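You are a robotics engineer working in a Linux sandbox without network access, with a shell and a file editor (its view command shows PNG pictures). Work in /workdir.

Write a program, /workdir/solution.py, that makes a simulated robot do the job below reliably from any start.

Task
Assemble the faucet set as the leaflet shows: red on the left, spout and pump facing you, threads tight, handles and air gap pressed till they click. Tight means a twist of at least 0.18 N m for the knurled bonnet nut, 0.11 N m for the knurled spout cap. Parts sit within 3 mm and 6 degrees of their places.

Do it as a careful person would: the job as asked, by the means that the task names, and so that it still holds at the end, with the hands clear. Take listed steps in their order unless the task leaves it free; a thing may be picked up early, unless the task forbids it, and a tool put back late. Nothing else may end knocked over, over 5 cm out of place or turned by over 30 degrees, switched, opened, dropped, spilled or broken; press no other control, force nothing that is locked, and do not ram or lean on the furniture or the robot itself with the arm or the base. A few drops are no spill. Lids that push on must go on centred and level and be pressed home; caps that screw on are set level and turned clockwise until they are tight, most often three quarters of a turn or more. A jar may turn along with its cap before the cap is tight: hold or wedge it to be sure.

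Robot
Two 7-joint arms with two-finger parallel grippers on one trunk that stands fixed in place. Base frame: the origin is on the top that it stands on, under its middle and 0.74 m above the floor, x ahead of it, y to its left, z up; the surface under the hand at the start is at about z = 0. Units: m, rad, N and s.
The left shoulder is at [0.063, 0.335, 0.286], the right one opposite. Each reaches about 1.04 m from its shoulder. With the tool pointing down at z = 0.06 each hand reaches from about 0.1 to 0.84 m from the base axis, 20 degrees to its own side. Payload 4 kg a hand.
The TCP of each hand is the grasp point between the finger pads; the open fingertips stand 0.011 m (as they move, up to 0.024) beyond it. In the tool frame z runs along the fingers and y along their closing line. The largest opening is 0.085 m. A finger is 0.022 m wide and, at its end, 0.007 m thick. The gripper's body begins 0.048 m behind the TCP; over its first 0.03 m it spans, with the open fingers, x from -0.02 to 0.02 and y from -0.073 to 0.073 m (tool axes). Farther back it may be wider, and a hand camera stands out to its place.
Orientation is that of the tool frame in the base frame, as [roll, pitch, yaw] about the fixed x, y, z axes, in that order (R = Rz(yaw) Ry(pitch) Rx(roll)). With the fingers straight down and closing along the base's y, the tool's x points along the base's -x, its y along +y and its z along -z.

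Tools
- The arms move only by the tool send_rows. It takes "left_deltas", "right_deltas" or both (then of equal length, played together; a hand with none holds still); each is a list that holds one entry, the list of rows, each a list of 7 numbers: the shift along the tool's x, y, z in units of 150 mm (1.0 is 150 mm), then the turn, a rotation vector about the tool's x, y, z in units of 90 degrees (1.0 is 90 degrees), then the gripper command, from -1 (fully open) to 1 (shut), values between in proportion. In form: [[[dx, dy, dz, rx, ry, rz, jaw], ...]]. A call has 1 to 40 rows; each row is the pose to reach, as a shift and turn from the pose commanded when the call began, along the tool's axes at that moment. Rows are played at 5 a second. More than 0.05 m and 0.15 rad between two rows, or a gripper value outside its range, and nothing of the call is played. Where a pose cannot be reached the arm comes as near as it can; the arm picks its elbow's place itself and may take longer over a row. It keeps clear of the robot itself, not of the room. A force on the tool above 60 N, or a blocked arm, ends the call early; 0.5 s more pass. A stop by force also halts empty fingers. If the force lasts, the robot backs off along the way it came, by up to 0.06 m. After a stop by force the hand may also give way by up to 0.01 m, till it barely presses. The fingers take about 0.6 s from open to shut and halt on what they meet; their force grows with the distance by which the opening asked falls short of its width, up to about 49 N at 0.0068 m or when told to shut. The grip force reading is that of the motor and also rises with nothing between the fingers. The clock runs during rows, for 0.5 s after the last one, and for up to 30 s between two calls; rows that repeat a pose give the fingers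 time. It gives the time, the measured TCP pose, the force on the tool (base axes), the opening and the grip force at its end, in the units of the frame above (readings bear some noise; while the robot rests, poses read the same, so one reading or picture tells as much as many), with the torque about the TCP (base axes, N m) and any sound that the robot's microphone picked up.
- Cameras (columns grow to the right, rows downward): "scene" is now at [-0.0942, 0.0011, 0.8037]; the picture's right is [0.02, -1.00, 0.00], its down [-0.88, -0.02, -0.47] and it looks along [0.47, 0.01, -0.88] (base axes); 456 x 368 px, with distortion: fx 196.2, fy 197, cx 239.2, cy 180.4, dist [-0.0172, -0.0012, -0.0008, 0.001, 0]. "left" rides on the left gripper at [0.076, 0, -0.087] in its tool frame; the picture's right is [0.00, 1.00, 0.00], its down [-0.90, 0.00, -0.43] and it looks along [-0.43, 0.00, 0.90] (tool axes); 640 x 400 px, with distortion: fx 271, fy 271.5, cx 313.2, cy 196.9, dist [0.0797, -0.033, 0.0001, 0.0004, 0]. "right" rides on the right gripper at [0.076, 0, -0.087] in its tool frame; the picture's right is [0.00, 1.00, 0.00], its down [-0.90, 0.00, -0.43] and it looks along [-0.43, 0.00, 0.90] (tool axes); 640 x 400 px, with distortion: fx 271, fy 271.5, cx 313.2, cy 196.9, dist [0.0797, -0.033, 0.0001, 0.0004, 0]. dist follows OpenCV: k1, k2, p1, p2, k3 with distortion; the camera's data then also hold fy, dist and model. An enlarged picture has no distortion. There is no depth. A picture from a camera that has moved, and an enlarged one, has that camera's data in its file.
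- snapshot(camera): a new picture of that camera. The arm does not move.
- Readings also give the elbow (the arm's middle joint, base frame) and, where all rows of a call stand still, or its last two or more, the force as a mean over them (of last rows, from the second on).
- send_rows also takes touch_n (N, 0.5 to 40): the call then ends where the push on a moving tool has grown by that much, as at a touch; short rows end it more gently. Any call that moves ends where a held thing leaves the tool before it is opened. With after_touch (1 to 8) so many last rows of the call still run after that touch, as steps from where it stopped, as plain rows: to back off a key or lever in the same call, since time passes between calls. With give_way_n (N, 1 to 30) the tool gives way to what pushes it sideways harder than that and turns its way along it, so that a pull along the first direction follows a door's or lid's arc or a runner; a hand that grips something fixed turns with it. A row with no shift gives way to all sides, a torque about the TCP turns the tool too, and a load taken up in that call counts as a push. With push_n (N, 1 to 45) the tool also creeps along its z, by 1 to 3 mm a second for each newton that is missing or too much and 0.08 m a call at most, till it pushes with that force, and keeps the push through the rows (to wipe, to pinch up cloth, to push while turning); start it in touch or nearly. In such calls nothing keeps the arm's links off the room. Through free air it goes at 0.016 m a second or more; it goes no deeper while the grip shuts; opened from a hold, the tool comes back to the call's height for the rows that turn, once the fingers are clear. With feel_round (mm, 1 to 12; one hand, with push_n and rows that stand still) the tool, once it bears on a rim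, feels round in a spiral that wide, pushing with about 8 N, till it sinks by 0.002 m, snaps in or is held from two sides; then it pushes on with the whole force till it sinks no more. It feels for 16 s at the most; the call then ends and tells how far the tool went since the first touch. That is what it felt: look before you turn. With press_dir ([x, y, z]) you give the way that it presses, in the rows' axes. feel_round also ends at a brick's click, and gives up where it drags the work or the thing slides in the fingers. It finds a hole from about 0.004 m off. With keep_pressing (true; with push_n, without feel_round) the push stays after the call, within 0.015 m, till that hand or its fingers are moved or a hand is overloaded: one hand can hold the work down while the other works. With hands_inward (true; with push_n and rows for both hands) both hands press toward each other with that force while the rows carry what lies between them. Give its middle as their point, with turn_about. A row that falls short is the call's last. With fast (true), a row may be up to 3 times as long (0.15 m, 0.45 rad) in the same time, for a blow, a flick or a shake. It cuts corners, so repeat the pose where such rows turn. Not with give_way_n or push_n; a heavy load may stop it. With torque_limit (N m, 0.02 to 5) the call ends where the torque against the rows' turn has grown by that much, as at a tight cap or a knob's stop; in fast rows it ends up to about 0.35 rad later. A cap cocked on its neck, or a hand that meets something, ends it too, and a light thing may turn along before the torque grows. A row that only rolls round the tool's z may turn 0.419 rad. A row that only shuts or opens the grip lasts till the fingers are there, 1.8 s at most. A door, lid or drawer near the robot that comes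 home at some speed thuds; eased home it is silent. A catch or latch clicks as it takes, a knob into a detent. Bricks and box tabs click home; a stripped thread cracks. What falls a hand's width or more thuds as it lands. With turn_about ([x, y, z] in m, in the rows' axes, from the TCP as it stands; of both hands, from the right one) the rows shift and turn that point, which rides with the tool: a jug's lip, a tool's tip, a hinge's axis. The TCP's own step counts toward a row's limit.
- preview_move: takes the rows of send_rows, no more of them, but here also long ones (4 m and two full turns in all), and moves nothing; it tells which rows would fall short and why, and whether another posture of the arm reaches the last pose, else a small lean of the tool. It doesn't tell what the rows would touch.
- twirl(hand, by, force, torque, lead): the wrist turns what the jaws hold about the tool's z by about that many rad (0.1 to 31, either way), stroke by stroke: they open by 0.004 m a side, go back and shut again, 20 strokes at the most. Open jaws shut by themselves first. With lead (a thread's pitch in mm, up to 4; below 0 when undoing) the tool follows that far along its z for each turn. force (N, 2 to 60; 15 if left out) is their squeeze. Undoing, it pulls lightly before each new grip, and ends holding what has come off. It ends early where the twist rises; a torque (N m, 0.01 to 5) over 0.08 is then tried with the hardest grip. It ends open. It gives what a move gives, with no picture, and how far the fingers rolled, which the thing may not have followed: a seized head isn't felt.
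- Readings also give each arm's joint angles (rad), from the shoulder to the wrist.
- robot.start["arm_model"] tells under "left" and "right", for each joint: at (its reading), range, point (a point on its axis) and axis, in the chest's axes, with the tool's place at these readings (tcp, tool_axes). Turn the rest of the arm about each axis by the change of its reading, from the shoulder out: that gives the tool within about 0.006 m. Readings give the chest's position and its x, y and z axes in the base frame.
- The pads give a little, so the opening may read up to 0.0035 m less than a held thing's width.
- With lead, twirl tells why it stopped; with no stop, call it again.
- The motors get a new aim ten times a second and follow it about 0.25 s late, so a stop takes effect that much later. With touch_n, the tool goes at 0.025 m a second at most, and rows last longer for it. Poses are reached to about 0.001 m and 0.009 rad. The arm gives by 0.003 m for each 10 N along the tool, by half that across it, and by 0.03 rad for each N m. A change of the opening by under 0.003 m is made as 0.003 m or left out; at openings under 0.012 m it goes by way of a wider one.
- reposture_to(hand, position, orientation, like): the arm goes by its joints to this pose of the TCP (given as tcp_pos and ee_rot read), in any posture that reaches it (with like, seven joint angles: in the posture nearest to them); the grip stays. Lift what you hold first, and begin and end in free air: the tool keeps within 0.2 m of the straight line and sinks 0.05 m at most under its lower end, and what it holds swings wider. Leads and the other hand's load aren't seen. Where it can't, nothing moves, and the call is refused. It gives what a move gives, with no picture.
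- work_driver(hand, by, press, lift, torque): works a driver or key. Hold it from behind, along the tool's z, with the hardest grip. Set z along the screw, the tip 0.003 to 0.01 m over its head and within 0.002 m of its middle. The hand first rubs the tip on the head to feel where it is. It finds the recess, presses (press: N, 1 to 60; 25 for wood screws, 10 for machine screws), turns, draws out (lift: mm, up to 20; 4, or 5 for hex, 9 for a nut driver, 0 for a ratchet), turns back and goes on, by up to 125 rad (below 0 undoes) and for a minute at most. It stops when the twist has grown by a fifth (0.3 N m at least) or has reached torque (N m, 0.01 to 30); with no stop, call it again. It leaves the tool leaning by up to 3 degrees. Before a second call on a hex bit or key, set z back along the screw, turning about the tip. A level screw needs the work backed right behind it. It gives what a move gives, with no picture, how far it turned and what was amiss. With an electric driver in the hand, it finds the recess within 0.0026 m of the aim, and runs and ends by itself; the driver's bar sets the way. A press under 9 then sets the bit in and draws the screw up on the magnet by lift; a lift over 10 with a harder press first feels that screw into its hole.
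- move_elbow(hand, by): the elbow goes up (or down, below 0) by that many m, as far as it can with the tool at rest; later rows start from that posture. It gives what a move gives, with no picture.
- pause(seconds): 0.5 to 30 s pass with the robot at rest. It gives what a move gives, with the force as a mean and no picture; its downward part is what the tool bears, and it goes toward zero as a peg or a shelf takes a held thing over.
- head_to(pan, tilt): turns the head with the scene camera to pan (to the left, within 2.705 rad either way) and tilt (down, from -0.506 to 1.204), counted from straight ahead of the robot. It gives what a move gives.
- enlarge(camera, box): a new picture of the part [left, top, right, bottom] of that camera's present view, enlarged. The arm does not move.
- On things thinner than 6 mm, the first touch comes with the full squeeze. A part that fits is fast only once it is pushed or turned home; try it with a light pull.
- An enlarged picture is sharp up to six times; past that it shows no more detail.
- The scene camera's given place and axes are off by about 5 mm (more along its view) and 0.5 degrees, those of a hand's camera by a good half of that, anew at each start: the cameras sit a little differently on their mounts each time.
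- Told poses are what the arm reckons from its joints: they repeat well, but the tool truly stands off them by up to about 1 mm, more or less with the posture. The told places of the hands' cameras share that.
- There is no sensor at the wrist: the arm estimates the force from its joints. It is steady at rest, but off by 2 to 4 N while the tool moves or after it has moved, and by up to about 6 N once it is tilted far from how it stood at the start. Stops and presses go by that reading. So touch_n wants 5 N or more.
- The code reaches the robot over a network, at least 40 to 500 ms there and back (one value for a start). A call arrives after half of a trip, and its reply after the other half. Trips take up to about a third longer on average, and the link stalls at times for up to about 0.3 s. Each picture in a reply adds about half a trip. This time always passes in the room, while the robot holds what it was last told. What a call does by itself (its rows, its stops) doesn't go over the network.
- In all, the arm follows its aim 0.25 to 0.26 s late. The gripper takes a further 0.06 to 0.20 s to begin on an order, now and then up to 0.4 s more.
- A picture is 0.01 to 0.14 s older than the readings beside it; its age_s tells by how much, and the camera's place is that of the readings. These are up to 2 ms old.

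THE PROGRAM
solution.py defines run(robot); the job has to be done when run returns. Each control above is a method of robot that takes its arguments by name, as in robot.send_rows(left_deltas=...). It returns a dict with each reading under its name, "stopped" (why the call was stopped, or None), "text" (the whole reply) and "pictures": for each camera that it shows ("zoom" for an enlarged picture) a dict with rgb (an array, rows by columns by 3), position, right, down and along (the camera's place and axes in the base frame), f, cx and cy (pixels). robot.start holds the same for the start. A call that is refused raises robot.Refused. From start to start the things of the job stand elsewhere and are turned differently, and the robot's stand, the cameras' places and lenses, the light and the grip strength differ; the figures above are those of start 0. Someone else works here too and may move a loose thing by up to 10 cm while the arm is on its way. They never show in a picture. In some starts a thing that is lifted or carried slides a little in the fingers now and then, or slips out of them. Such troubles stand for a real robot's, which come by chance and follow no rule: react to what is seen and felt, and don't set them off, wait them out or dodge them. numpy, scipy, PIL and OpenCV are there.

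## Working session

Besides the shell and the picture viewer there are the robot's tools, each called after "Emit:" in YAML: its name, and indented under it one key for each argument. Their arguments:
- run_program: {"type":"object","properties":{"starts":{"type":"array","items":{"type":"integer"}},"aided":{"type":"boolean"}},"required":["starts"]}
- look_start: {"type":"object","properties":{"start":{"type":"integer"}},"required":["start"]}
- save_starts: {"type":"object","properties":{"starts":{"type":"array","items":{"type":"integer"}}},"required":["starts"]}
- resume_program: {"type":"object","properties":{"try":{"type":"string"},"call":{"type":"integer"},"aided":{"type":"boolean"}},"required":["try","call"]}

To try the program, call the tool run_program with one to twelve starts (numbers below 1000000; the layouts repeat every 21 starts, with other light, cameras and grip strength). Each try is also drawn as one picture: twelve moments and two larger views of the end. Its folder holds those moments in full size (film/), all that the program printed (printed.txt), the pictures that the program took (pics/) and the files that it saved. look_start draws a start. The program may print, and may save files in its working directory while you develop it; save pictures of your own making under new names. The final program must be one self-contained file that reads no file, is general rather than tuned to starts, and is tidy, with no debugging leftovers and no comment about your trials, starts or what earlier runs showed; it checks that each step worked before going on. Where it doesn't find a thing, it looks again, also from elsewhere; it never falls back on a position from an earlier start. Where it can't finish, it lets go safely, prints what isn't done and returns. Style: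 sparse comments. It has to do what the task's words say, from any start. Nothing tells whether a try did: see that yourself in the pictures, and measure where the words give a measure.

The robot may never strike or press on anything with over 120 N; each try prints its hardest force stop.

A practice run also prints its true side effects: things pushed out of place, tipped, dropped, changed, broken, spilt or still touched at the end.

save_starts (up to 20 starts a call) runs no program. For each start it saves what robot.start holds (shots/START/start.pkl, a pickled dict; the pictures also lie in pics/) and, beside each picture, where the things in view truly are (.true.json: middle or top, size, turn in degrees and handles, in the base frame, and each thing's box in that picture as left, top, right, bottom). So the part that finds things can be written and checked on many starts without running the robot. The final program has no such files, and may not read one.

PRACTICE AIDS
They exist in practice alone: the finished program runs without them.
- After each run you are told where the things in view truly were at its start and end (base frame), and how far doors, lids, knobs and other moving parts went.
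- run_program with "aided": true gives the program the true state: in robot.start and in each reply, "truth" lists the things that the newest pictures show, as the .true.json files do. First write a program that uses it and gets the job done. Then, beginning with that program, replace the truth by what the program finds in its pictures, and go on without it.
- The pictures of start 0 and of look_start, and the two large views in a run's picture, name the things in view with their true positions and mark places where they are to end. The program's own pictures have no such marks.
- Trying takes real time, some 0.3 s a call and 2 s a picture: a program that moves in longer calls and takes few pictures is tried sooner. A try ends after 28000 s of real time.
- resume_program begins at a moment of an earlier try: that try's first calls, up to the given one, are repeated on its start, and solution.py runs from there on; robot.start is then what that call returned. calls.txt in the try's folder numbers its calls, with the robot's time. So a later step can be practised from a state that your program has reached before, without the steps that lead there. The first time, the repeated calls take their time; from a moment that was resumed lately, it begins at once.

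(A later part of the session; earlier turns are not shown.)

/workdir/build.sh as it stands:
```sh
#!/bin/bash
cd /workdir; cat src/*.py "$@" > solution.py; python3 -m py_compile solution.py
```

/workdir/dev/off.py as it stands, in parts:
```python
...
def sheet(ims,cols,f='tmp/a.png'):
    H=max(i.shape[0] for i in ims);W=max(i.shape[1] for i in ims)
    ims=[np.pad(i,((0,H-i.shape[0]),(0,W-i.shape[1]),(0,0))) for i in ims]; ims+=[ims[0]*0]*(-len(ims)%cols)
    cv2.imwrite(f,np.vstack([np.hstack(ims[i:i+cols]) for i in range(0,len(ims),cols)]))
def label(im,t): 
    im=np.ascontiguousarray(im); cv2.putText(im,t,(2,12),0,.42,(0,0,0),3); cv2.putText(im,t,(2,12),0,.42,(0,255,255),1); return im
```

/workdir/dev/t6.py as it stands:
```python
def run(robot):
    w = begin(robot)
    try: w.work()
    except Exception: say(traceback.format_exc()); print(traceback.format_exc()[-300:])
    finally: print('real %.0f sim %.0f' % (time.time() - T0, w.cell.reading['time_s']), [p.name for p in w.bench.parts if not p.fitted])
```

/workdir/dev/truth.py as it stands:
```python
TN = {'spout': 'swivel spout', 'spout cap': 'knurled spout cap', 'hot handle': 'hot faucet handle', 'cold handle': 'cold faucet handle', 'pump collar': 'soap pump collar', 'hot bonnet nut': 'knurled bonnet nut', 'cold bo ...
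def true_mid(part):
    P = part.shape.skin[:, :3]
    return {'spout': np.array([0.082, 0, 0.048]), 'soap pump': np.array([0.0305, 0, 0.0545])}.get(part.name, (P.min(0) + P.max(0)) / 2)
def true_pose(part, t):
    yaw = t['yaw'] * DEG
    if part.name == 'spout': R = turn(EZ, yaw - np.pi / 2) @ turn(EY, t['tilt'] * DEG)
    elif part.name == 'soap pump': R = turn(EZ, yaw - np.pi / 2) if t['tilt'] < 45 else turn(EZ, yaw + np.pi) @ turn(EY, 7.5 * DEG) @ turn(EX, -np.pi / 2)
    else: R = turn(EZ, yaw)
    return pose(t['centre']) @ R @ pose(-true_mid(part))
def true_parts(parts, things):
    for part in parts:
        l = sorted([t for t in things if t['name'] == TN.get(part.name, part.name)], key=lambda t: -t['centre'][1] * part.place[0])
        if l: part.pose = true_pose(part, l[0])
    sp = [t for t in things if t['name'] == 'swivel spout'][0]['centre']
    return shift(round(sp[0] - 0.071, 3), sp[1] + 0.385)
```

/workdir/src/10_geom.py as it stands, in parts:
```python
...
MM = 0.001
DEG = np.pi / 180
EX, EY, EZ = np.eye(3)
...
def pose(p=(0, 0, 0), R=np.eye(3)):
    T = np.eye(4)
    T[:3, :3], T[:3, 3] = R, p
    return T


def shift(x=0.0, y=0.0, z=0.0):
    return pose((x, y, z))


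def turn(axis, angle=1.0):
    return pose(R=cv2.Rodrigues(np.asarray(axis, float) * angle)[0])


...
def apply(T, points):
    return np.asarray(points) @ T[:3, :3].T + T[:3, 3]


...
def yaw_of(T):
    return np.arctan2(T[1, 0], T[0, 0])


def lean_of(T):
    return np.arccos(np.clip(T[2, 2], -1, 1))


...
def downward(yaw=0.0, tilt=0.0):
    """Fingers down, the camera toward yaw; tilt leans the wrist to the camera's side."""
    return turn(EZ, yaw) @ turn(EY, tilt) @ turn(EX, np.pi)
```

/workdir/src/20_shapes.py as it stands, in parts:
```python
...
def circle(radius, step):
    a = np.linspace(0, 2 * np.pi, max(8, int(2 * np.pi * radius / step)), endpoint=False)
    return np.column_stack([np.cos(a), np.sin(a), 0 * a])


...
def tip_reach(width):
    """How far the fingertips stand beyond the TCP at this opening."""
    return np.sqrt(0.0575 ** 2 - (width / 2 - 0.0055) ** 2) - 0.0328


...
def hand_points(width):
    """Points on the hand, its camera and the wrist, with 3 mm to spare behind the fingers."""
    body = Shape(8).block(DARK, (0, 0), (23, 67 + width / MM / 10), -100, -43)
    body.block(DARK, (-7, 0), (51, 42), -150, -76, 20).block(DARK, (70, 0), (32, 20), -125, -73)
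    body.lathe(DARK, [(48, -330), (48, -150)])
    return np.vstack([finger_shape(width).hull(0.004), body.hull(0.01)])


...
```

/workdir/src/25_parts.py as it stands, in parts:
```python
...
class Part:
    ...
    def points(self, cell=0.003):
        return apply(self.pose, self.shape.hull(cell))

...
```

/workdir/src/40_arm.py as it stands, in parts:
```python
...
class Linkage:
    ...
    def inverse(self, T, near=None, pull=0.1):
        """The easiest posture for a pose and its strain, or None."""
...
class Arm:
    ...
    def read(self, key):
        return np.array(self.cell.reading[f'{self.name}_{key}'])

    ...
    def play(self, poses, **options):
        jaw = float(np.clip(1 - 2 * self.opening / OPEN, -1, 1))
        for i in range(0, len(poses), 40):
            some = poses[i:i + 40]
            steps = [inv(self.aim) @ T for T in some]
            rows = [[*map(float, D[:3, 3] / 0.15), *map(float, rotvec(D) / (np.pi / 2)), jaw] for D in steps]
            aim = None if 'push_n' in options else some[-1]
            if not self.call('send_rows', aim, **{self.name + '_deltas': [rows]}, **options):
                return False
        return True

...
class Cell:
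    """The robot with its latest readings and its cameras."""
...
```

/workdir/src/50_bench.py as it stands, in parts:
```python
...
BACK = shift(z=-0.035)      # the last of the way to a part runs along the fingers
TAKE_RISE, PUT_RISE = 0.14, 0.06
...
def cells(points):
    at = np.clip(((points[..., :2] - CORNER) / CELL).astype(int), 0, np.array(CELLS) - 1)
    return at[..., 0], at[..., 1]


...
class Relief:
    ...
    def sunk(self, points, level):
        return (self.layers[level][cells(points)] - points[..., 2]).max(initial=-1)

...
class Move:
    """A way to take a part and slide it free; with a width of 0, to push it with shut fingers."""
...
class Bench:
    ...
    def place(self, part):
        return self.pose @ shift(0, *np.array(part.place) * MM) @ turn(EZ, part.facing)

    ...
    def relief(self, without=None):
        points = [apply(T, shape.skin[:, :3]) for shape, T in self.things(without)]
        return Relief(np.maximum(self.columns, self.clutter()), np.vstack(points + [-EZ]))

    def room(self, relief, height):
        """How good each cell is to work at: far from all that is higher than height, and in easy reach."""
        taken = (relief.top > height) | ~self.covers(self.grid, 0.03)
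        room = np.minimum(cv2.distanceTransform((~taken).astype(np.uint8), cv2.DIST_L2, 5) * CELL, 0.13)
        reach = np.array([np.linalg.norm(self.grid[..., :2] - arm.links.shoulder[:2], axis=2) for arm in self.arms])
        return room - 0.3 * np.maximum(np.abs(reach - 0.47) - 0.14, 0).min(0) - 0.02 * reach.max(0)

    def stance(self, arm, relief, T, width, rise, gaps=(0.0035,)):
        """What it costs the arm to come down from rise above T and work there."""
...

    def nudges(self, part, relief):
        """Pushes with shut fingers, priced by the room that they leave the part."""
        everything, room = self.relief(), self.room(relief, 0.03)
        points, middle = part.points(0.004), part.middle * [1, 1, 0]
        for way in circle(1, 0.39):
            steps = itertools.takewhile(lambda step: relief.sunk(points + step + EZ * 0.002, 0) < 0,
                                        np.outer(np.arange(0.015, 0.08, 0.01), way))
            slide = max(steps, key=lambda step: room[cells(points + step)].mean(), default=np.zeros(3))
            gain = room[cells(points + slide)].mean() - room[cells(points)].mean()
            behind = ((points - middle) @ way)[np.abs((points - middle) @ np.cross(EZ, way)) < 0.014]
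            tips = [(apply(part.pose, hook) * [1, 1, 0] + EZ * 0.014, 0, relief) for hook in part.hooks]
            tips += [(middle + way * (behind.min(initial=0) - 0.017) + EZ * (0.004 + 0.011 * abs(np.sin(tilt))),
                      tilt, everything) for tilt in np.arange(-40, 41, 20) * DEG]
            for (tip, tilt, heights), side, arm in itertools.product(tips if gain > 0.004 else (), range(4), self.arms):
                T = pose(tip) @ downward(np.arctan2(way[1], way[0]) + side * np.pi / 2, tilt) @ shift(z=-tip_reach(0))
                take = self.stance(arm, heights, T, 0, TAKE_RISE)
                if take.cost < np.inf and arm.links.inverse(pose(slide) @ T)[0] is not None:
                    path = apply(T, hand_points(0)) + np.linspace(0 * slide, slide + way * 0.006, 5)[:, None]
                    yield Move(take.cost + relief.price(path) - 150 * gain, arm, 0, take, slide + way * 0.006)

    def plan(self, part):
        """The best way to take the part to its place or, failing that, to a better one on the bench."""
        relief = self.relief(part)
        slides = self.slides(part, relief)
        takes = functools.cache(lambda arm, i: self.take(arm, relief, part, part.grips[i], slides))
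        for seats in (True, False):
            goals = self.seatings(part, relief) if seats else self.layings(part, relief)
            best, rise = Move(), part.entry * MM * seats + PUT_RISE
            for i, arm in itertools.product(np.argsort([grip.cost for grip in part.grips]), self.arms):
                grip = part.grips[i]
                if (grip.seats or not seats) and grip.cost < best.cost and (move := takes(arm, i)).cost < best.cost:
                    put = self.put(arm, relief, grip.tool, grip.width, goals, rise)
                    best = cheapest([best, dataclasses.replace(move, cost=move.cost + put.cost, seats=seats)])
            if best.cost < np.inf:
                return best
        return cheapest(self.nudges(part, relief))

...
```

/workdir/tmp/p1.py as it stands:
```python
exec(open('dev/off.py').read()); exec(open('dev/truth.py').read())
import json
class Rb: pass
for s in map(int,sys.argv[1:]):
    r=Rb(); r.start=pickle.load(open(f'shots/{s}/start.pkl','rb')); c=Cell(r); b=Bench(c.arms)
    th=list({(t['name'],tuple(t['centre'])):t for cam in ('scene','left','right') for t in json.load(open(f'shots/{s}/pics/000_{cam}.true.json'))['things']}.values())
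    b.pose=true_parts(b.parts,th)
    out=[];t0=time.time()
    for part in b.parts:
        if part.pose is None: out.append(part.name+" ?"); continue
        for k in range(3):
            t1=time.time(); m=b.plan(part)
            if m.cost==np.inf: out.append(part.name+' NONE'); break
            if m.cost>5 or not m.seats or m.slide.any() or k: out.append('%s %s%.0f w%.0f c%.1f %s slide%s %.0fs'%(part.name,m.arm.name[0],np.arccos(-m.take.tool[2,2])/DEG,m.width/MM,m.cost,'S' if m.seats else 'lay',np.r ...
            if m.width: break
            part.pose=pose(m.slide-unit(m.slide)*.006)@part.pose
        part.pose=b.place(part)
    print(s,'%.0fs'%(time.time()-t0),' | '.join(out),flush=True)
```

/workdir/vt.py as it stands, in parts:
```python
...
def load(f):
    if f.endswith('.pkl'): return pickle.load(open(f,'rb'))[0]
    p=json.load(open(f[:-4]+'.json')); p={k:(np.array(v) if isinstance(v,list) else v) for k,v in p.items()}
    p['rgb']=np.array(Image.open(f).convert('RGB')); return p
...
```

```bash
cd /workdir; cat > tmp/p3.py <<'E'
exec(open('dev/off.py').read()); exec(open('dev/truth.py').read())
import json
class Rb: pass
ims=[]
for s,name in ((2,'soap pump'),(14,'air gap cap'),(16,'spout cap'),(19,'hot bonnet nut')):
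    r=Rb(); r.start=pickle.load(open(f'shots/{s}/start.pkl','rb')); c=Cell(r); b=Bench(c.arms)
    th=list({(t['name'],tuple(t['centre'])):t for cam in ('scene','left','right') for t in json.load(open(f'shots/{s}/pics/000_{cam}.true.json'))['things']}.values())
    b.pose=true_parts(b.parts,th)
    for part in b.parts:
        if part.name==name: break
        part.pose=b.place(part)
    rel=b.relief(part); top=b.relief().top; i,j=cells(part.middle); pts=part.points(.004); room=b.room(rel,.03)
    print(s,name,part.middle,(part.middle-b.pose[:3,3]),[t for t in th if t['name']==TN.get(name,name)][0])
    print('  sunk',np.array([rel.sunk(pts+w*.015+EZ*.002,0) for w in circle(1,.39)])*1000)
    print('  gain',np.array([room[cells(pts+w*.04)].mean()-room[cells(pts)].mean() for w in circle(1,.39)])*1000)
    im=cv2.applyColorMap((np.sqrt(np.pad(top,75)[i:i+150,j:j+150]/.36)*255).astype(np.uint8)[::-1,::-1],cv2.COLORMAP_TURBO)
    ims.append(label(cv2.resize(im,None,fx=2,fy=2,interpolation=0),f'{s} {name}'))
sheet(ims,4)
E
python3 tmp/p3.py
```

```text
2 soap pump [0.48 0.32 0.01] [0.11 0.42 0.01] {'name': 'soap pump', 'centre': [0.475, 0.292, 0.009], 'size': [0.026, 0.087, 0.109], 'yaw': 126.0, 'tilt': 90, 'foot_top_z': [-0.01, 0.028], 'box': [547, 169, 598, 222]}
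  sunk [-1.98 -1.98 -1.98 -1.98 -1.98 75.08 75.08 75.08 75.08 75.08 75.08 75.08 72.97 70.78 69.76 63.95]
  gain [ -2.02   9.43  19.97  28.03  32.86  34.05  31.83  26.6   19.87  12.07   2.82  -7.21 -15.88 -19.85 -18.24 -12.16]
14 air gap cap [0.15 0.34 0.01] [-0.16  0.14  0.01] {'name': 'air gap cap', 'centre': [0.152, 0.339, 0.009], 'size': [0.035, 0.035, 0.018], 'yaw': -169.0, 'tilt': 0, 'foot_top_z': [0.0, 0.018]}
  sunk [-2.1 -2.1 -2.1 -2.1 -2.1 -2.1 -2.1 -2.1 -2.1 -2.1 -2.1 -2.1 -2.1 -2.1 -2.1 -2.1]
  gain [ 19.12  16.34  15.02  10.19  -2.31 -15.34 -27.25 -34.7  -33.8  -27.61 -15.73   0.79  16.53  28.79  30.94  25.23]
16 spout cap [ 0.38 -0.18  0.01] [ 0.01 -0.28  0.01] {'name': 'knurled spout cap', 'centre': [0.376, -0.175, 0.012], 'size': [0.037, 0.037, 0.024], 'yaw': -101.0, 'tilt': 0, 'foot_top_z': [0.0, 0.024], 'box': [300, 70, 325, 97]}
  sunk [-2.04 -2.04 -2.04 -2.04 -2.04  9.96  9.96  9.96  9.96  9.96  9.96  9.96 -2.04 -2.04 -2.04 -2.04]
  gain [-25.21 -30.9  -31.26 -33.63 -36.11 -32.95 -24.44 -11.55   3.5   18.6   30.26  33.93  28.87  17.36   2.89 -12.26]
19 hot bonnet nut [0.56 0.34 0.01] [0.2  0.44 0.01] {'name': 'knurled bonnet nut', 'centre': [0.562, 0.336, 0.009], 'size': [0.041, 0.041, 0.018], 'yaw': 122.0, 'tilt': 0, 'foot_top_z': [0.0, 0.018]}
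  sunk [16. 16. 16. 16. 16. 16. 16. 16. 16. 16. 16. 16. 16. 16. 16. 16.]
  gain [ 34.7   37.77  38.12  35.1   29.34  20.91   9.26  -4.76 -19.79 -32.03 -34.56 -25.64 -10.79   4.42  18.01  28.16]
```

View /workdir/tmp/a.png

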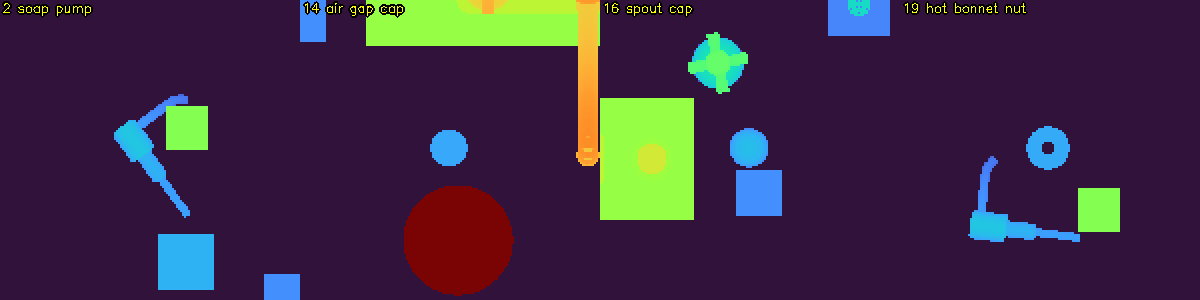

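```bash
cd /workdir; cat > tmp/p4.py <<'E'
exec(open('dev/off.py').read()); exec(open('dev/truth.py').read())
import json
class Rb: pass
for s,name in ((14,'air gap cap'),(16,'spout cap')):
    r=Rb(); r.start=pickle.load(open(f'shots/{s}/start.pkl','rb')); c=Cell(r); b=Bench(c.arms)
    th=list({(t['name'],tuple(t['centre'])):t for cam in ('scene','left','right') for t in json.load(open(f'shots/{s}/pics/000_{cam}.true.json'))['things']}.values())
    b.pose=true_parts(b.parts,th)
    for part in b.parts:
        if part.name==name: break
        part.pose=b.place(part)
    rel=b.relief(part)
    for g in part.grips:
        l=[]
        for k,S in enumerate(part.twins):
            T=part.pose@S@g.tool; h=hand_points(g.width+.007); P=np.vstack([apply(T,h),apply(T@BACK,h)])
            d=rel.layers[0][cells(P)]-P[:,2]
            if d.max()<-.001: l.append('%d:%s'%(yaw_of(T)/DEG,''.join(a.name[0] for a in c.arms if a.links.inverse(T)[0] is not None)))
        if l and g.tool[2,2]<0: print(s,'tilt %.0f'%(np.arctan2(g.tool[0,2],-g.tool[2,2])/DEG),l)
    print(c.arms[0].links.shoulder,c.arms[0].links.lengths,c.arms[0].links.high)
E
python3 tmp/p4.py
```

```text
14 tilt -30 ['55:']
[0.06 0.33 0.29] [0.42 0.31 0.31] [3.05 2.2  3.05 2.53 3.05 2.04 3.05]
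[0.06 0.33 0.29] [0.42 0.31 0.31] [3.05 2.2  3.05 2.53 3.05 2.04 3.05]
```

```bash
cd /workdir; python3 - <<'E'
s=open('tmp/p4.py').read()
s=s[:s.index("    for g in part.grips")]+'''    for g in part.grips:
        t=np.arctan2(-g.tool[0,2],-g.tool[2,2])/DEG
        if abs(t)>61: continue
        l=[]
        for k,S in enumerate(part.twins):
            T=part.pose@S@g.tool; h=hand_points(g.width+.007); P=np.vstack([apply(T,h),apply(T@BACK,h)])
            d=rel.layers[0][cells(P)]-P[:,2]; ik=''.join(a.name[0] for a in c.arms if a.links.inverse(T)[0] is not None)
            l.append(((d>-.001).sum(),round(yaw_of(T)/DEG),ik,np.round(h[d.argmax()%len(h)]/MM).tolist(),round(float(rel.layers[0][cells(P)][d.argmax()]),3)))
        print(s,'tilt %.0f'%t,sorted(x for x in l if x[2])[:2])
'''
open('tmp/p4.py','w').write(s)
E
python3 tmp/p4.py | sed 's/np.int64//g'
```

```text
14 tilt -60 [((35), -109, 'l', [-23.0, -71.0, -54.0], 0.084), ((46), -94, 'l', [-2.0, 51.0, -10.0], 0.36)]
14 tilt -45 [((2), -109, 'l', [-23.0, -71.0, -100.0], 0.084), ((20), -124, 'l', [-23.0, -71.0, -61.0], 0.084)]
14 tilt -30 [((8), 146, 'r', [102.0, -20.0, -73.0], 0.36), ((9), 131, 'r', [102.0, -20.0, -73.0], 0.36)]
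14 tilt -15 [((55), 131, 'r', [11.0, -53.0, -10.0], 0.36), ((59), 146, 'r', [59.0, -20.0, -73.0], 0.36)]
14 tilt -0 [((304), -4, 'r', [-50.0, -19.0, -76.0], 0.36), ((304), 26, 'r', [-50.0, -34.0, -76.0], 0.36)]
14 tilt 15 [((12), -34, 'r', [-48.0, 39.0, -80.0], 0.36), ((18), 11, 'r', [102.0, -20.0, -73.0], 0.084)]
14 tilt 30 [((45), -49, 'r', [102.0, 20.0, -73.0], 0.161), ((82), -34, 'r', [102.0, -20.0, -73.0], 0.084)]
14 tilt 45 [((2), 71, 'l', [23.0, 71.0, -100.0], 0.084), ((15), 56, 'l', [23.0, 71.0, -61.0], 0.084)]
14 tilt 60 [((125), 71, 'l', [23.0, 71.0, -54.0], 0.084), ((141), 86, 'l', [4.0, -53.0, -10.0], 0.36)]
16 tilt -60 [((89), 124, 'r', [8.0, 71.0, -43.0], 0.063), ((107), 4, 'l', [-23.0, -71.0, -43.0], 0.084)]
16 tilt -45 [((8), 19, 'l', [-46.0, 12.0, -326.0], 0.36), ((13), 34, 'l', [-44.0, -20.0, -326.0], 0.36)]
16 tilt -30 [((7), 34, 'l', [-11.0, -22.0, 20.0], 0.012), ((10), 19, 'l', [-8.0, -71.0, -43.0], 0.084)]
16 tilt -15 [((8), 34, 'lr', [8.0, -71.0, -43.0], 0.084), ((13), 154, 'lr', [0.0, 71.0, -43.0], 0.084)]
16 tilt -0 [((25), -131, 'lr', [-23.0, 55.0, -43.0], 0.084), ((27), 49, 'lr', [15.0, -71.0, -43.0], 0.084)]
16 tilt 15 [((8), -146, 'lr', [-8.0, 71.0, -43.0], 0.084), ((11), -26, 'lr', [0.0, -71.0, -43.0], 0.084)]
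16 tilt 30 [((6), -146, 'l', [11.0, 22.0, 20.0], 0.012), ((10), -161, 'l', [8.0, 71.0, -43.0], 0.084)]
16 tilt 45 [((7), -161, 'l', [45.0, -16.0, -326.0], 0.36), ((12), -146, 'l', [42.0, 23.0, -326.0], 0.36)]
16 tilt 60 [((183), -56, 'r', [102.0, -20.0, -73.0], 0.0), ((192), -176, 'l', [15.0, 71.0, -43.0], 0.084)]
```

```bash
cd /workdir; python3 - <<'E'
f='src/50_bench.py'; s=open(f).read()
i=s.index("    def nudges("); j=s.index("    def plan(")
s=s[:i]+'''    def pushers(self, part, way):
        """Poses of the shut hand behind the part, or in one of its holes, for a push that way."""
        points, middle = part.points(0.004), part.middle * [1, 1, 0]
        behind = ((points - middle) @ way)[np.abs((points - middle) @ np.cross(EZ, way)) < 0.014].min(initial=0)
        leans = [pose()] + [turn(axis, lean * DEG) for axis in circle(1, 1) for lean in (15, 30, 45)]
        for side, lean in itertools.product(range(4), leans):
            T = lean @ downward(np.arctan2(way[1], way[0]) + side * np.pi / 2) @ shift(z=-tip_reach(0))
            T = shift(z=-apply(T, hand_points(0))[:, 2].min()) @ T
            for back, up in itertools.product((0.017, 0.026), (0.003, 0.007)):
                yield pose(middle + way * (behind - back) + EZ * up) @ T, back - 0.011
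            for hook in part.hooks if lean_of(lean) == 0 and lean_of(part.pose) < 0.1 else ():
                yield pose(apply(part.pose, hook) * [1, 1, 0] + EZ * 0.014) @ T, 0

    def nudges(self, part, relief):
        """Pushes with shut fingers, priced by the room that they leave the part."""
        everything, room, points = self.relief(), self.room(relief, 0.03), part.points(0.004)
        for way in circle(1, 0.39):
            steps = itertools.takewhile(lambda step: relief.sunk(points + step + EZ * 0.002, 0) < 0,
                                        np.outer(np.arange(0.015, 0.08, 0.01), way))
            slide = max(steps, key=lambda step: room[cells(points + step)].mean(), default=np.zeros(3))
            gain = room[cells(points + slide)].mean() - room[cells(points)].mean()
            for (T, run_up), arm in itertools.product(self.pushers(part, way) if gain > 0.004 else (), self.arms):
                take = self.stance(arm, everything if run_up else relief, T, 0, TAKE_RISE)
                if take.cost < np.inf:
                    for stroke in (slide + way * run_up, slide / 2 + way * run_up):
                        price = relief.price(apply(T, hand_points(0)) + np.linspace(0 * way, stroke, 6)[:, None])
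                        if price < np.inf and arm.links.inverse(pose(stroke) @ T)[0] is not None:
                            share = (stroke @ way - run_up) / (slide @ way)
                            yield Move(take.cost + price - 150 * gain * share, arm, 0, take, stroke)

'''+s[j:]
open(f,'w').write(s)
s=open('dev/truth.py').read()
s=s.replace("        if l: part.pose = true_pose(part, l[0])","        if l and not (part.name == 'cold bonnet nut' and len(l) == 1): part.pose = true_pose(part, l[0])")
open('dev/truth.py','w').write(s)
E
export OMP_NUM_THREADS=1; (python3 tmp/p1.py 2 6 > tmp/o1 2>&1 &  python3 tmp/p1.py 14 16 19 > tmp/o2 2>&1; wait); cat tmp/o1 tmp/o2
```

```text
2 5s soap pump r30 w0 c2.8 lay slide[37. 37.] 2s | soap pump l15 w26 c5.0 S slide[0. 0.] 0s
6 5s deck plate r0 w0 c-9.0 lay slide[75.  0.] 2s | deck plate r0 w56 c0.9 S slide[0. 0.] 0s | soap pump l45 w26 c12.5 S slide[0. 0.] 0s
14 7s air gap cap l45 w0 c-0.1 lay slide[ 24. -24.] 3s | air gap cap r15 w35 c9.2 S slide[0. 0.] 0s | soap pump l15 w26 c7.4 S slide[0. 0.] 0s
16 5s spout cap l15 w0 c-1.3 lay slide[ -0. -81.] 1s | spout cap r15 w36 c0.4 S slide[0. 0.] 0s | soap pump l15 w26 c5.7 S slide[0. 0.] 0s
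19 3s cold bonnet nut ?
```

```bash
cd /workdir; ./build.sh dev/truth.py dev/trace.py dev/t6.py
```

```text
(no output)
```

Emit:
run_program:
  starts: [1,16]
  aided: true

```text
start 1: the program ran to its end; ended at 1404 s after 566 calls; force stops 0; side effects: none; picture: runs/011_start1/film.png
truly, at the start (base frame, m): hot cartridge middle [0.414, 0.336, 0.032], turned -65.0 degrees; cold cartridge middle [0.268, -0.172, 0.032], turned -87.0 degrees; deck plate middle [0.157, 0.154, 0.01], turned -103.0 degrees; swivel spout middle [0.436, -0.385, 0.056], turned -90.0 degrees; soap pump collar middle [0.584, 0.285, 0.018], turned -73.0 degrees; soap pump middle [0.47, 0.385, 0.058], turned -90.0 degrees; knurled bonnet nut middle [0.239, 0.414, 0.009], turned 8.0 degrees; hot faucet handle middle [0.504, 0.2, 0.034], turned 112.0 degrees; knurled bonnet nut middle [0.196, -0.319, 0.009], turned 86.0 degrees; cold faucet handle middle [0.468, -0.067, 0.034], turned 132.0 degrees; knurled spout cap middle [0.326, -0.494, 0.012], turned 78.0 degrees; air gap cap middle [0.57, 0.409, 0.009], turned 177.0 degrees; air gap cover middle [0.405, -0.305, 0.023], turned -61.0 degrees
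truly, at the end (base frame, m): hot cartridge middle [0.365, 0.1, 0.126], turned -175.0 degrees; cold cartridge middle [0.365, -0.1, 0.126], turned 109.0 degrees; deck plate middle [0.366, 0.001, 0.094], turned -91.0 degrees; swivel spout middle [0.283, 0.0, 0.151], turned -90.0 degrees; soap pump collar middle [0.366, 0.178, 0.084], turned -163.0 degrees; soap pump middle [0.35, 0.152, 0.082], turned -31.0 degrees; knurled bonnet nut middle [0.365, 0.1, 0.12], turned -8.0 degrees; hot faucet handle middle [0.365, 0.1, 0.139], turned 90.0 degrees; knurled bonnet nut middle [0.365, -0.1, 0.12], turned -128.0 degrees; cold faucet handle middle [0.365, -0.1, 0.139], turned 90.0 degrees; knurled spout cap middle [0.365, 0.0, 0.181], turned 129.0 degrees; air gap cap middle [0.365, -0.178, 0.115], turned 101.0 degrees; air gap cover middle [0.365, -0.178, 0.111], turned 118.0 degrees
soap pump: there is no room to get at it
soap pump: there is no room to get at it
soap pump: there is no room to get at it
soap pump: there is no room to get at it
soap pump: there is no room to get at it
soap pump: there is no room to get at it
y: w.work()
         ~~~~~~^^
  File "solution.py", line 1760, in work
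    self.persist(part.name, self.install, part)
    ~~~~~~~~~~~~^^^^^^^^^^^^^^^^^^^^^^^^^^^^^^^
  File "solution.py", line 1751, in persist
    raise Trouble(f'gave up on the {name}')
<run_path>.Trouble: gave up on the soap pump

real 1304 sim 1404 []

start 16: the program ran to its end; ended at 849 s after 377 calls; force stops 0; side effects: fc silicone tipped; fc silicone was pushed out of place; picture: runs/011_start16/film.png
truly, at the start (base frame, m): hot cartridge middle [0.319, 0.462, 0.032], turned -55.0 degrees; cold cartridge middle [0.102, -0.191, 0.032], turned -18.0 degrees; deck plate middle [0.209, 0.066, 0.01], turned -102.0 degrees; swivel spout middle [0.436, -0.285, 0.056], turned -90.0 degrees; soap pump collar middle [0.251, 0.491, 0.018], turned 86.0 degrees; soap pump middle [0.494, 0.456, 0.009], turned -54.0 degrees; knurled bonnet nut middle [0.219, 0.361, 0.009], turned -70.0 degrees; hot faucet handle middle [0.464, 0.259, 0.034], turned 13.0 degrees; knurled bonnet nut middle [0.256, -0.425, 0.009], turned -142.0 degrees; cold faucet handle middle [0.461, -0.144, 0.034], turned 10.0 degrees; knurled spout cap middle [0.376, -0.175, 0.012], turned -101.0 degrees; air gap cap middle [0.326, 0.574, 0.009], turned 69.0 degrees; air gap cover middle [0.242, -0.35, 0.023], turned 7.0 degrees; leaflet middle [0.662, 0.059, 0.133], turned -79.0 degrees
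truly, at the end (base frame, m): hot cartridge middle [0.365, 0.2, 0.126], turned -114.0 degrees; cold cartridge middle [0.366, 0.0, 0.126], turned 131.0 degrees; deck plate middle [0.366, 0.099, 0.094], turned -90.0 degrees; swivel spout middle [0.436, -0.285, 0.056], turned -90.0 degrees; soap pump collar middle [0.251, 0.491, 0.018], turned 86.0 degrees; soap pump middle [0.494, 0.456, 0.009], turned -54.0 degrees; knurled bonnet nut middle [0.365, 0.2, 0.12], turned -89.0 degrees; hot faucet handle middle [0.464, 0.259, 0.034], turned 13.0 degrees; knurled bonnet nut middle [0.256, -0.425, 0.009], turned -142.0 degrees; cold faucet handle middle [0.461, -0.144, 0.034], turned 10.0 degrees; knurled spout cap middle [0.376, -0.175, 0.012], turned -101.0 degrees; air gap cap middle [0.326, 0.574, 0.009], turned 69.0 degrees; air gap cover middle [0.242, -0.35, 0.023], turned 7.0 degrees; silicone tube middle [0.601, -0.356, 0.025], turned 72.0 degrees; cabinet screw box middle [0.518, -0.46, 0.038], turned -6.0 degrees; leaflet middle [0.662, 0.059, 0.133], turned -79.0 degrees
cold bonnet nut: the fingers met something on the way down
cold bonnet nut: there is no way to take it
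cold bonnet nut: there is no way to take it
cold bonnet nut: there is no way to take it
cold bonnet nut: there is no way to take it
cold bonnet nut: there is no way to take it
ork()
         ~~~~~~^^
  File "solution.py", line 1760, in work
    self.persist(part.name, self.install, part)
    ~~~~~~~~~~~~^^^^^^^^^^^^^^^^^^^^^^^^^^^^^^^
  File "solution.py", line 1751, in persist
    raise Trouble(f'gave up on the {name}')
<run_path>.Trouble: gave up on the cold bonnet nut

real 782 sim 847 ['cold bonnet nut', 'spout', 'spout cap', 'hot handle', 'cold handle', 'air gap cap', 'pump collar', 'air gap cover', 'soap pump']
```

```bash
cd /workdir; cut -c1-190 runs/011_start1/log.txt | sed 's/send_rows //; s/stopped in row/stop/' | head -120
```

```text
    > 7 reposture_to jump travel 
10 t33 find_deck (array([3.2, 8.3, 0. ]), np.float64(-0.11), np.float64(0.78))
13 t41 find_mount left [ 1.5  1.  -3.4] [0.4 0.3 0.8] 0.91
deck left [1.9 1.5] -0.31 0.57
deck left [0.7 2.2] 0.28 0.64
33 t94 find_mount right [ 0.5  0.4 -2.2] [-0.4 -0.  -3.1] 0.96
deck right [-1.3  1. ] -0.27 0.73
deck right [-0.8  1. ] -0.15 0.73
    > 68 reposture_to jump travel 
74 t216 seek cold cartridge [ 274.8 -182.3   20.6] err[ -7.4  16.9 -19.6] lean 105/0
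74 t216 survey hot cartridge [ 3.6  0.3 -0.2] lean 0/0 | cold cartridge [ -7.4  16.9 -19.6] lean 105/0 | deck plate [ 3.2 -0.9  0. ] lean 0/0 | hot bonnet nut [ 3.5  0.8 -0.1] lean 0/0 | col
===== hot cartridge real 168
79 t229 confirm True like 0.97 0.94 1.00 err[ 3.1 -0.4 -0.4] lean 0/0
83 t234 confirm True like 0.99 0.96 1.00 err[ 2.7 -0.3 -0.5] lean 0/0
83 t234 approach left w14 open 28 tilt 0 cost 0.0 0.0 seats True at [416.6 335.8  55.8] slide [0. 0. 0.]
85 t239 reach_in miss [-0.2  0.5  0.4]
89 load w14.1 moved [-1.1  0.6  1.1] [ 0.  0. -0.] like 0.97 0.97 0.65 err[ 1.6 -1.  -1.3] lean 0/0
92 load w14.1 moved [-0.4 -0.7  0.4] [0.2 0.6 0. ] like 0.98 0.93 0.67 err[-0.1  0.7 -2.1] lean 0/0
93 t251 sight_place shift [ 0.5 -0.8 -0. ] 0.68
96 load w14.1 moved [-0.8  0.2  0.6] [-0.1  0.2 -0. ] like 0.98 0.91 0.66 err[-0.6  1.  -3.1] lean 0/0
97 t256 sight_place shift [ 1.7 -0.8  0. ] 0.70
    > 98 play line stop 7 (left hand): touch
    feel went [ 2.2 -0.7 -9.8] tip 149.2 foot 115.3 F [-1.2 -1.5  0. ]
    push went [ -1.1   0.3 -23.8] tip 125.4 foot 91.5 F [-7.9  3.7 10.1]
100 load w14.1 moved [ 0.3 -0.2  0.9] [-0.  -1.3  0. ] like 1.00 0.95 0.49 err[-0.7  1.3 -3.5] lean 2/3
100 t262 sink True tilt 1 off [-2.2  1.8 -3. ] F [-7.9  3.7 10.1] TRUE [  1.  99. 126.] yaw 174.0 tilt 3 z [0.093, 0.159]
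103 inspect True like 0.98 0.92 0.86 off [ 0.7 -1.8 -1.1] lean 0.2 yaw -120.1 TRUE [  1. 100. 126.] yaw 174.0 tilt 0 z [0.094, 0.158]
===== cold cartridge real 217
106 t276 confirm False like 0.44 0.00 1.00 err[ -7.4  16.9 -19.6] lean 105/0
110 t283 confirm True like 0.99 0.82 1.00 err[ 0.7 -1.1 -0.4] lean 0/0
114 t288 confirm True like 0.97 0.82 1.00 err[ 0.5 -1.1 -0.6] lean 0/0
114 t288 approach left w14 open 28 tilt 15 cost 0.2 0.0 seats True at [ 262.4 -173.    57.8] slide [0. 0. 0.]
116 t294 reach_in miss [-0.3 -0.2  0.2]
120 load w14.1 moved [-0.5  0.4  1.2] [0.5 0.1 0.2] like 0.91 0.60 0.56 err[-0.1 -1.  -1.5] lean 0/1
    > 124 reposture_to jump travel 
125 load w14.1 moved [-0.9  0.6  0.3] [0.  0.4 0.1] like 0.92 0.74 0.57 err[ 1.6  0.3 -2.8] lean 0/0
126 t317 sight_place shift [1.8 0.1 0. ] 0.74
129 load w14.1 moved [-0.7 -0.2 -0.1] [ 0.1  0.3 -0. ] like 0.96 0.74 0.57 err[ 2.1  0.1 -2.2] lean 0/0
130 t321 sight_place shift [1.8 0.  0. ] 0.67
    feel went [ -0.1  -0.2 -33.8] tip 127.0 foot 91.2 F [-0.8 -0.5  1.4]
    push went [ 0.2 -0.1  0. ] tip 127.0 foot 91.2 F [-2.3  1.8  9.7]
133 load w14.1 moved [-0.  -0.   0.1] [0.  0.3 0. ] like 0.93 0.73 0.54 err[ 2.  -0.2 -3.1] lean 1/0
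133 t330 sink True tilt 14 off [ 0.2 -0.3 -2.6] F [-2.3  1.8  9.7] TRUE [   0. -100.  126.] yaw 109.0 tilt 0 z [0.094, 0.158]
136 inspect True like 0.97 0.82 0.99 off [ 2.2 -1.8 -0.8] lean 0.5 yaw -165.0 TRUE [   0. -100.  126.] yaw 109.0 tilt 0 z [0.094, 0.158]
===== deck plate real 285
142 t357 confirm True like 0.77 1.00 1.00 err[-1.5  0.5 -0.2] lean 0/0
146 t362 confirm True like 0.79 1.00 1.00 err[-1.6  0.5 -0.5] lean 0/0
146 t362 approach right w56 open 70 tilt 0 cost 0.9 0.0 seats True at [169.7 214.7  23.1] slide [0. 0. 0.]
148 t368 reach_in miss [-0.3  0.4  0. ]
152 load w56.1 moved [-0.4 -0.8  1.3] [ 0.1 -0.5  0.1] like 0.91 1.00 0.72 err[-1.4 -0.3 -0.9] lean 0/0
155 load w56.1 moved [1.  0.1 0. ] [-0.   0.1 -0.2] like 0.90 1.00 0.72 err[-0.5  0.5 -1.3] lean 0/0
156 t378 sight_place shift [0.4 1.1 0. ] 0.76
159 load w56.1 moved [-0.6  0.1 -0.9] [-0.   0.3 -0.2] like 0.93 1.00 0.72 err[-0.2 -0.3 -1.2] lean 0/0
160 t382 sight_place shift [-0.1  0.8  0.1] 0.87
    feel went [  0.5  -0.3 -97.7] tip 92.8 foot 88.8 F [-0.5  1.  -3.1]
    > 162 play line stop 3 (right hand): touch
    feel went [ 0.7  0.4 -4.7] tip 88.1 foot 84.1 F [-1.   0.6 -2.8]
    push went [ 0.7  0.4 -0.7] tip 87.4 foot 83.3 F [-0.1 -0.8  7.4]
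164 load w56.1 moved [-0.1 -0.5 -1.1] [-0.   0.8  0.3] like 0.89 0.98 0.55 err[-1.2  0.2 -0.5] lean 1/0
164 t397 sink True tilt 0 off [-0.2  0.6 -0.6] F [-0.1 -0.8  7.4] TRUE [ 1.  1. 94.] yaw -91.0 tilt 0 z [0.084, 0.104]
167 inspect True like 0.89 0.98 0.67 off [-0.2  0.3 -0.6] lean 0.4 yaw -1.1 TRUE [ 1.  1. 94.] yaw -91.0 tilt 0 z [0.084, 0.104]
===== hot bonnet nut real 345
172 t417 confirm True like 0.91 0.97 1.00 err[ 2.1  1.2 -0.3] lean 0/0
176 t422 confirm True like 0.92 0.97 1.00 err[ 0.9  1.5 -0.7] lean 0/0
176 t422 approach left w40 open 54 tilt 15 cost 1.3 0.4 seats True at [244.8 418.3  27.2] slide [0. 0. 0.]
178 t428 reach_in miss [-0.6 -0.2 -0.6]
182 load w40.7 moved [-1.3  0.5  1.8] [ 0.  -0.2 -0.1] like 0.96 0.99 0.99 err[-0.5  0.6 -2.2] lean 0/0
185 load w40.7 moved [-0.1 -0.3  0.5] [ 0.1 -0.2  0.1] like 0.96 0.97 0.99 err[-1.4 -0.7 -2.3] lean 0/0
186 t438 sight_place shift [ 1.9 -0.6 -0.1] 0.70
189 load w40.7 moved [ 0.   0.1 -0.1] [-0.   0.1 -0. ] like 0.96 0.97 0.99 err[-0.4 -0.1 -2.3] lean 0/0
190 t443 sight_place shift [ 1.7 -0.5 -0.1] 0.73
    feel went [  0.7   0.9 -52.8] tip 116.6 foot 109.9 F [0.2 0.1 2.5]
    push went [ 0.5 -0.2 -0.8] tip 115.8 foot 109.1 F [ 0.2 -1.1  8.8]
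193 load w40.7 moved [-4.4 -0.1 -2.9] [-0.  0.  0.] like 0.95 0.95 0.83 err[-0.7 -0.3 -1.9] lean 0/0
193 t453 sink True tilt 15 off [-2.6  0.2  2.2] F [ 0.2 -1.1  8.8] TRUE [  0. 100. 124.] yaw -15.0 tilt 0 z [0.115, 0.134]
196 inspect True like 0.96 0.93 0.84 off [ 0.1 -1.8  3. ] lean 0.3 yaw -30.2 TRUE [  0. 100. 125.] yaw -15.0 tilt 0 z [0.116, 0.134]
199 t462 sight_place shift [ 0.7 -0.7  0. ] 0.77
202 t469 reach_in miss [-0.7  0.7 -0.8]
    > 203 twirl tighten install fingers rolled: 16.93 | strokes: 6
    twirl went [ 0.2 -0.4 -5.5] tip 116.4  F [-2.6  0.5 -1. ]
    > 204 twirl tighten install fingers rolled: 1.588 | strokes: 3 | stopped: the twist at the wrist rose to the torque asked for
    twirl went [ 0.5  0.1 -0.1] tip 116.3  F [-2.2 -0.6  0.9]
207 inspect True like 0.95 0.86 0.84 off [ 0.7 -1.  -1.6] lean 0.2 yaw -30.2 TRUE [  0. 100. 120.] yaw -8.0 tilt 0 z [0.111, 0.129]
===== cold bonnet nut real 491
210 t571 confirm True like 0.86 0.96 1.00 err[ 0.2 -1.4 -0.2] lean 0/0
214 t576 confirm True like 0.92 0.96 1.00 err[ 0.5 -0.8 -0.5] lean 0/0
214 t576 approach left w40 open 54 tilt 15 cost 1.5 0.6 seats True at [ 199.4 -314.9   27.4] slide [0. 0. 0.]
216 t582 reach_in miss [-1.1  0.7 -0.6]
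220 load w40.7 moved [-0.2  0.   1.1] [ 0.  -0.8  0. ] like 0.86 0.97 0.98 err[ 0.2 -0.2 -2.2] lean 1/0
223 load w40.7 moved [-0.1  0.2  0.7] [-0.2  0.4 -0. ] like 0.87 0.90 0.98 err[ 0.6 -0.9 -1.8] lean 0/1
224 t595 sight_place shift [ 1.7 -1.5  0.1] 0.72
227 load w40.7 moved [ 0.4  0.2 -0.7] [-0.1 -0.   0. ] like 0.92 0.89 0.98 err[ 1.  -1.8 -1.5] lean 0/1
228 t600 sight_place shift [ 1.9 -1.5  0.1] 0.61
    > 229 play line stop 23 (left hand): touch
    feel went [ -0.7   0.6 -49. ] tip 120.7 foot 114.5 F [-1.4  0.7  0.2]
    push went [0. 0. 0.] tip 120.7 foot 114.5 F [-3.2  3.2  9.1]
231 load w40.7 moved [-1.2  0.1  0.9] [-0.1  1.4  0. ] like 0.93 0.87 0.85 err[ 0.8 -1.5 -1.5] lean 1/0
231 t610 sink True tilt 15 off [-0.7  0.1  2.4] F [-3.2  3.2  9.1] TRUE [   0. -100.  124.] yaw -125.0 tilt 0 z [0.115, 0.133]
234 inspect True like 0.94 0.94 0.90 off [ 0.9 -2.5  2.5] lean 0.1 yaw 150.1 TRUE [   0. -100.  125.] yaw -125.0 tilt 0 z [0.116, 0.134]
237 t618 sight_place shift [ 1.9 -1.4  0.1] 0.78
240 t625 reach_in miss [ 0.7 -0.   0.2]
    > 241 twirl tighten install fingers rolled: 17.453 | strokes: 6
    twirl went [-2.5  0.4 -5.3] tip 117.2  F [-2.8 -1.   1.1]
    > 242 twirl tighten install fingers rolled: 1.239 | strokes: 3 | stopped: the twist at the wrist rose to the torque asked for
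    twirl went [ 1.6  0.7 -0.2] tip 117.0  F [-1.4  0.9  0.9]
245 inspect True like 0.91 0.86 0.85 off [ 1.2 -1.4 -1.2] lean 0.0 yaw 150.1 TRUE [   0. -100.  120.] yaw -128.0 tilt 0 z [0.111, 0.129]
===== spout real 655
250 t735 confirm True like 0.87 1.00 1.00 err[-1.4  1.1 -1.5] lean 3/3
254 t739 confirm True like 0.90 1.00 1.00 err[-1.5  0.9 -1.5] lean 3/3
254 t739 approach right w18 open 32 tilt 3 cost 0.0 0.0 seats True at [ 461.2 -384.1   61.5] slide [0. 0. 0.]
256 t746 reach_in miss [ 0.2 -0.   0. ]
260 load w18.0 moved [ 0.  -0.2 -2.4] [-0.3 -0.6 -0.3] like 0.94 1.00 0.62 err[-2.  -0.5  0.6] lean 2/3
263 load w17.6 moved [ 0.  -0.1  0.9] [ 0.2  0.6 -0.2] like 0.94 0.99 0.62 err[-2.1 -0.7 -0.5] lean 1/1
264 t758 sight_place shift [-1.8  1.   0.1] 0.87
267 load w17.6 moved [0.3 0.2 0.2] [0.1 0.1 0. ] like 0.95 0.99 0.62 err[-1.7 -0.1 -0.7] lean 1/0
268 t763 sight_place shift [-2.1  0.6  0.1] 0.82
    feel went [ -0.1   0.1 -81.3] tip 131.0 foot 103.5 F [-0.8  1.2  0.5]
    push went [-0.4 -0.1 -0.4] tip 130.6 foot 103.1 F [-1.9  0.7  8.2]
271 load w17.6 moved [-0.2 -0.3  0.3] [-0.2  1.1  0.4] like 0.96 0.99 0.54 err[-1.3  0.5 -1.2] lean 1/1
271 t775 sink True tilt 0 off [ 0.9 -0.1 -0.3] F [-1.9  0.7  8.2] TRUE [-83.   1. 151.] yaw -91.0 tilt 1 z [0.101, 0.201]
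```

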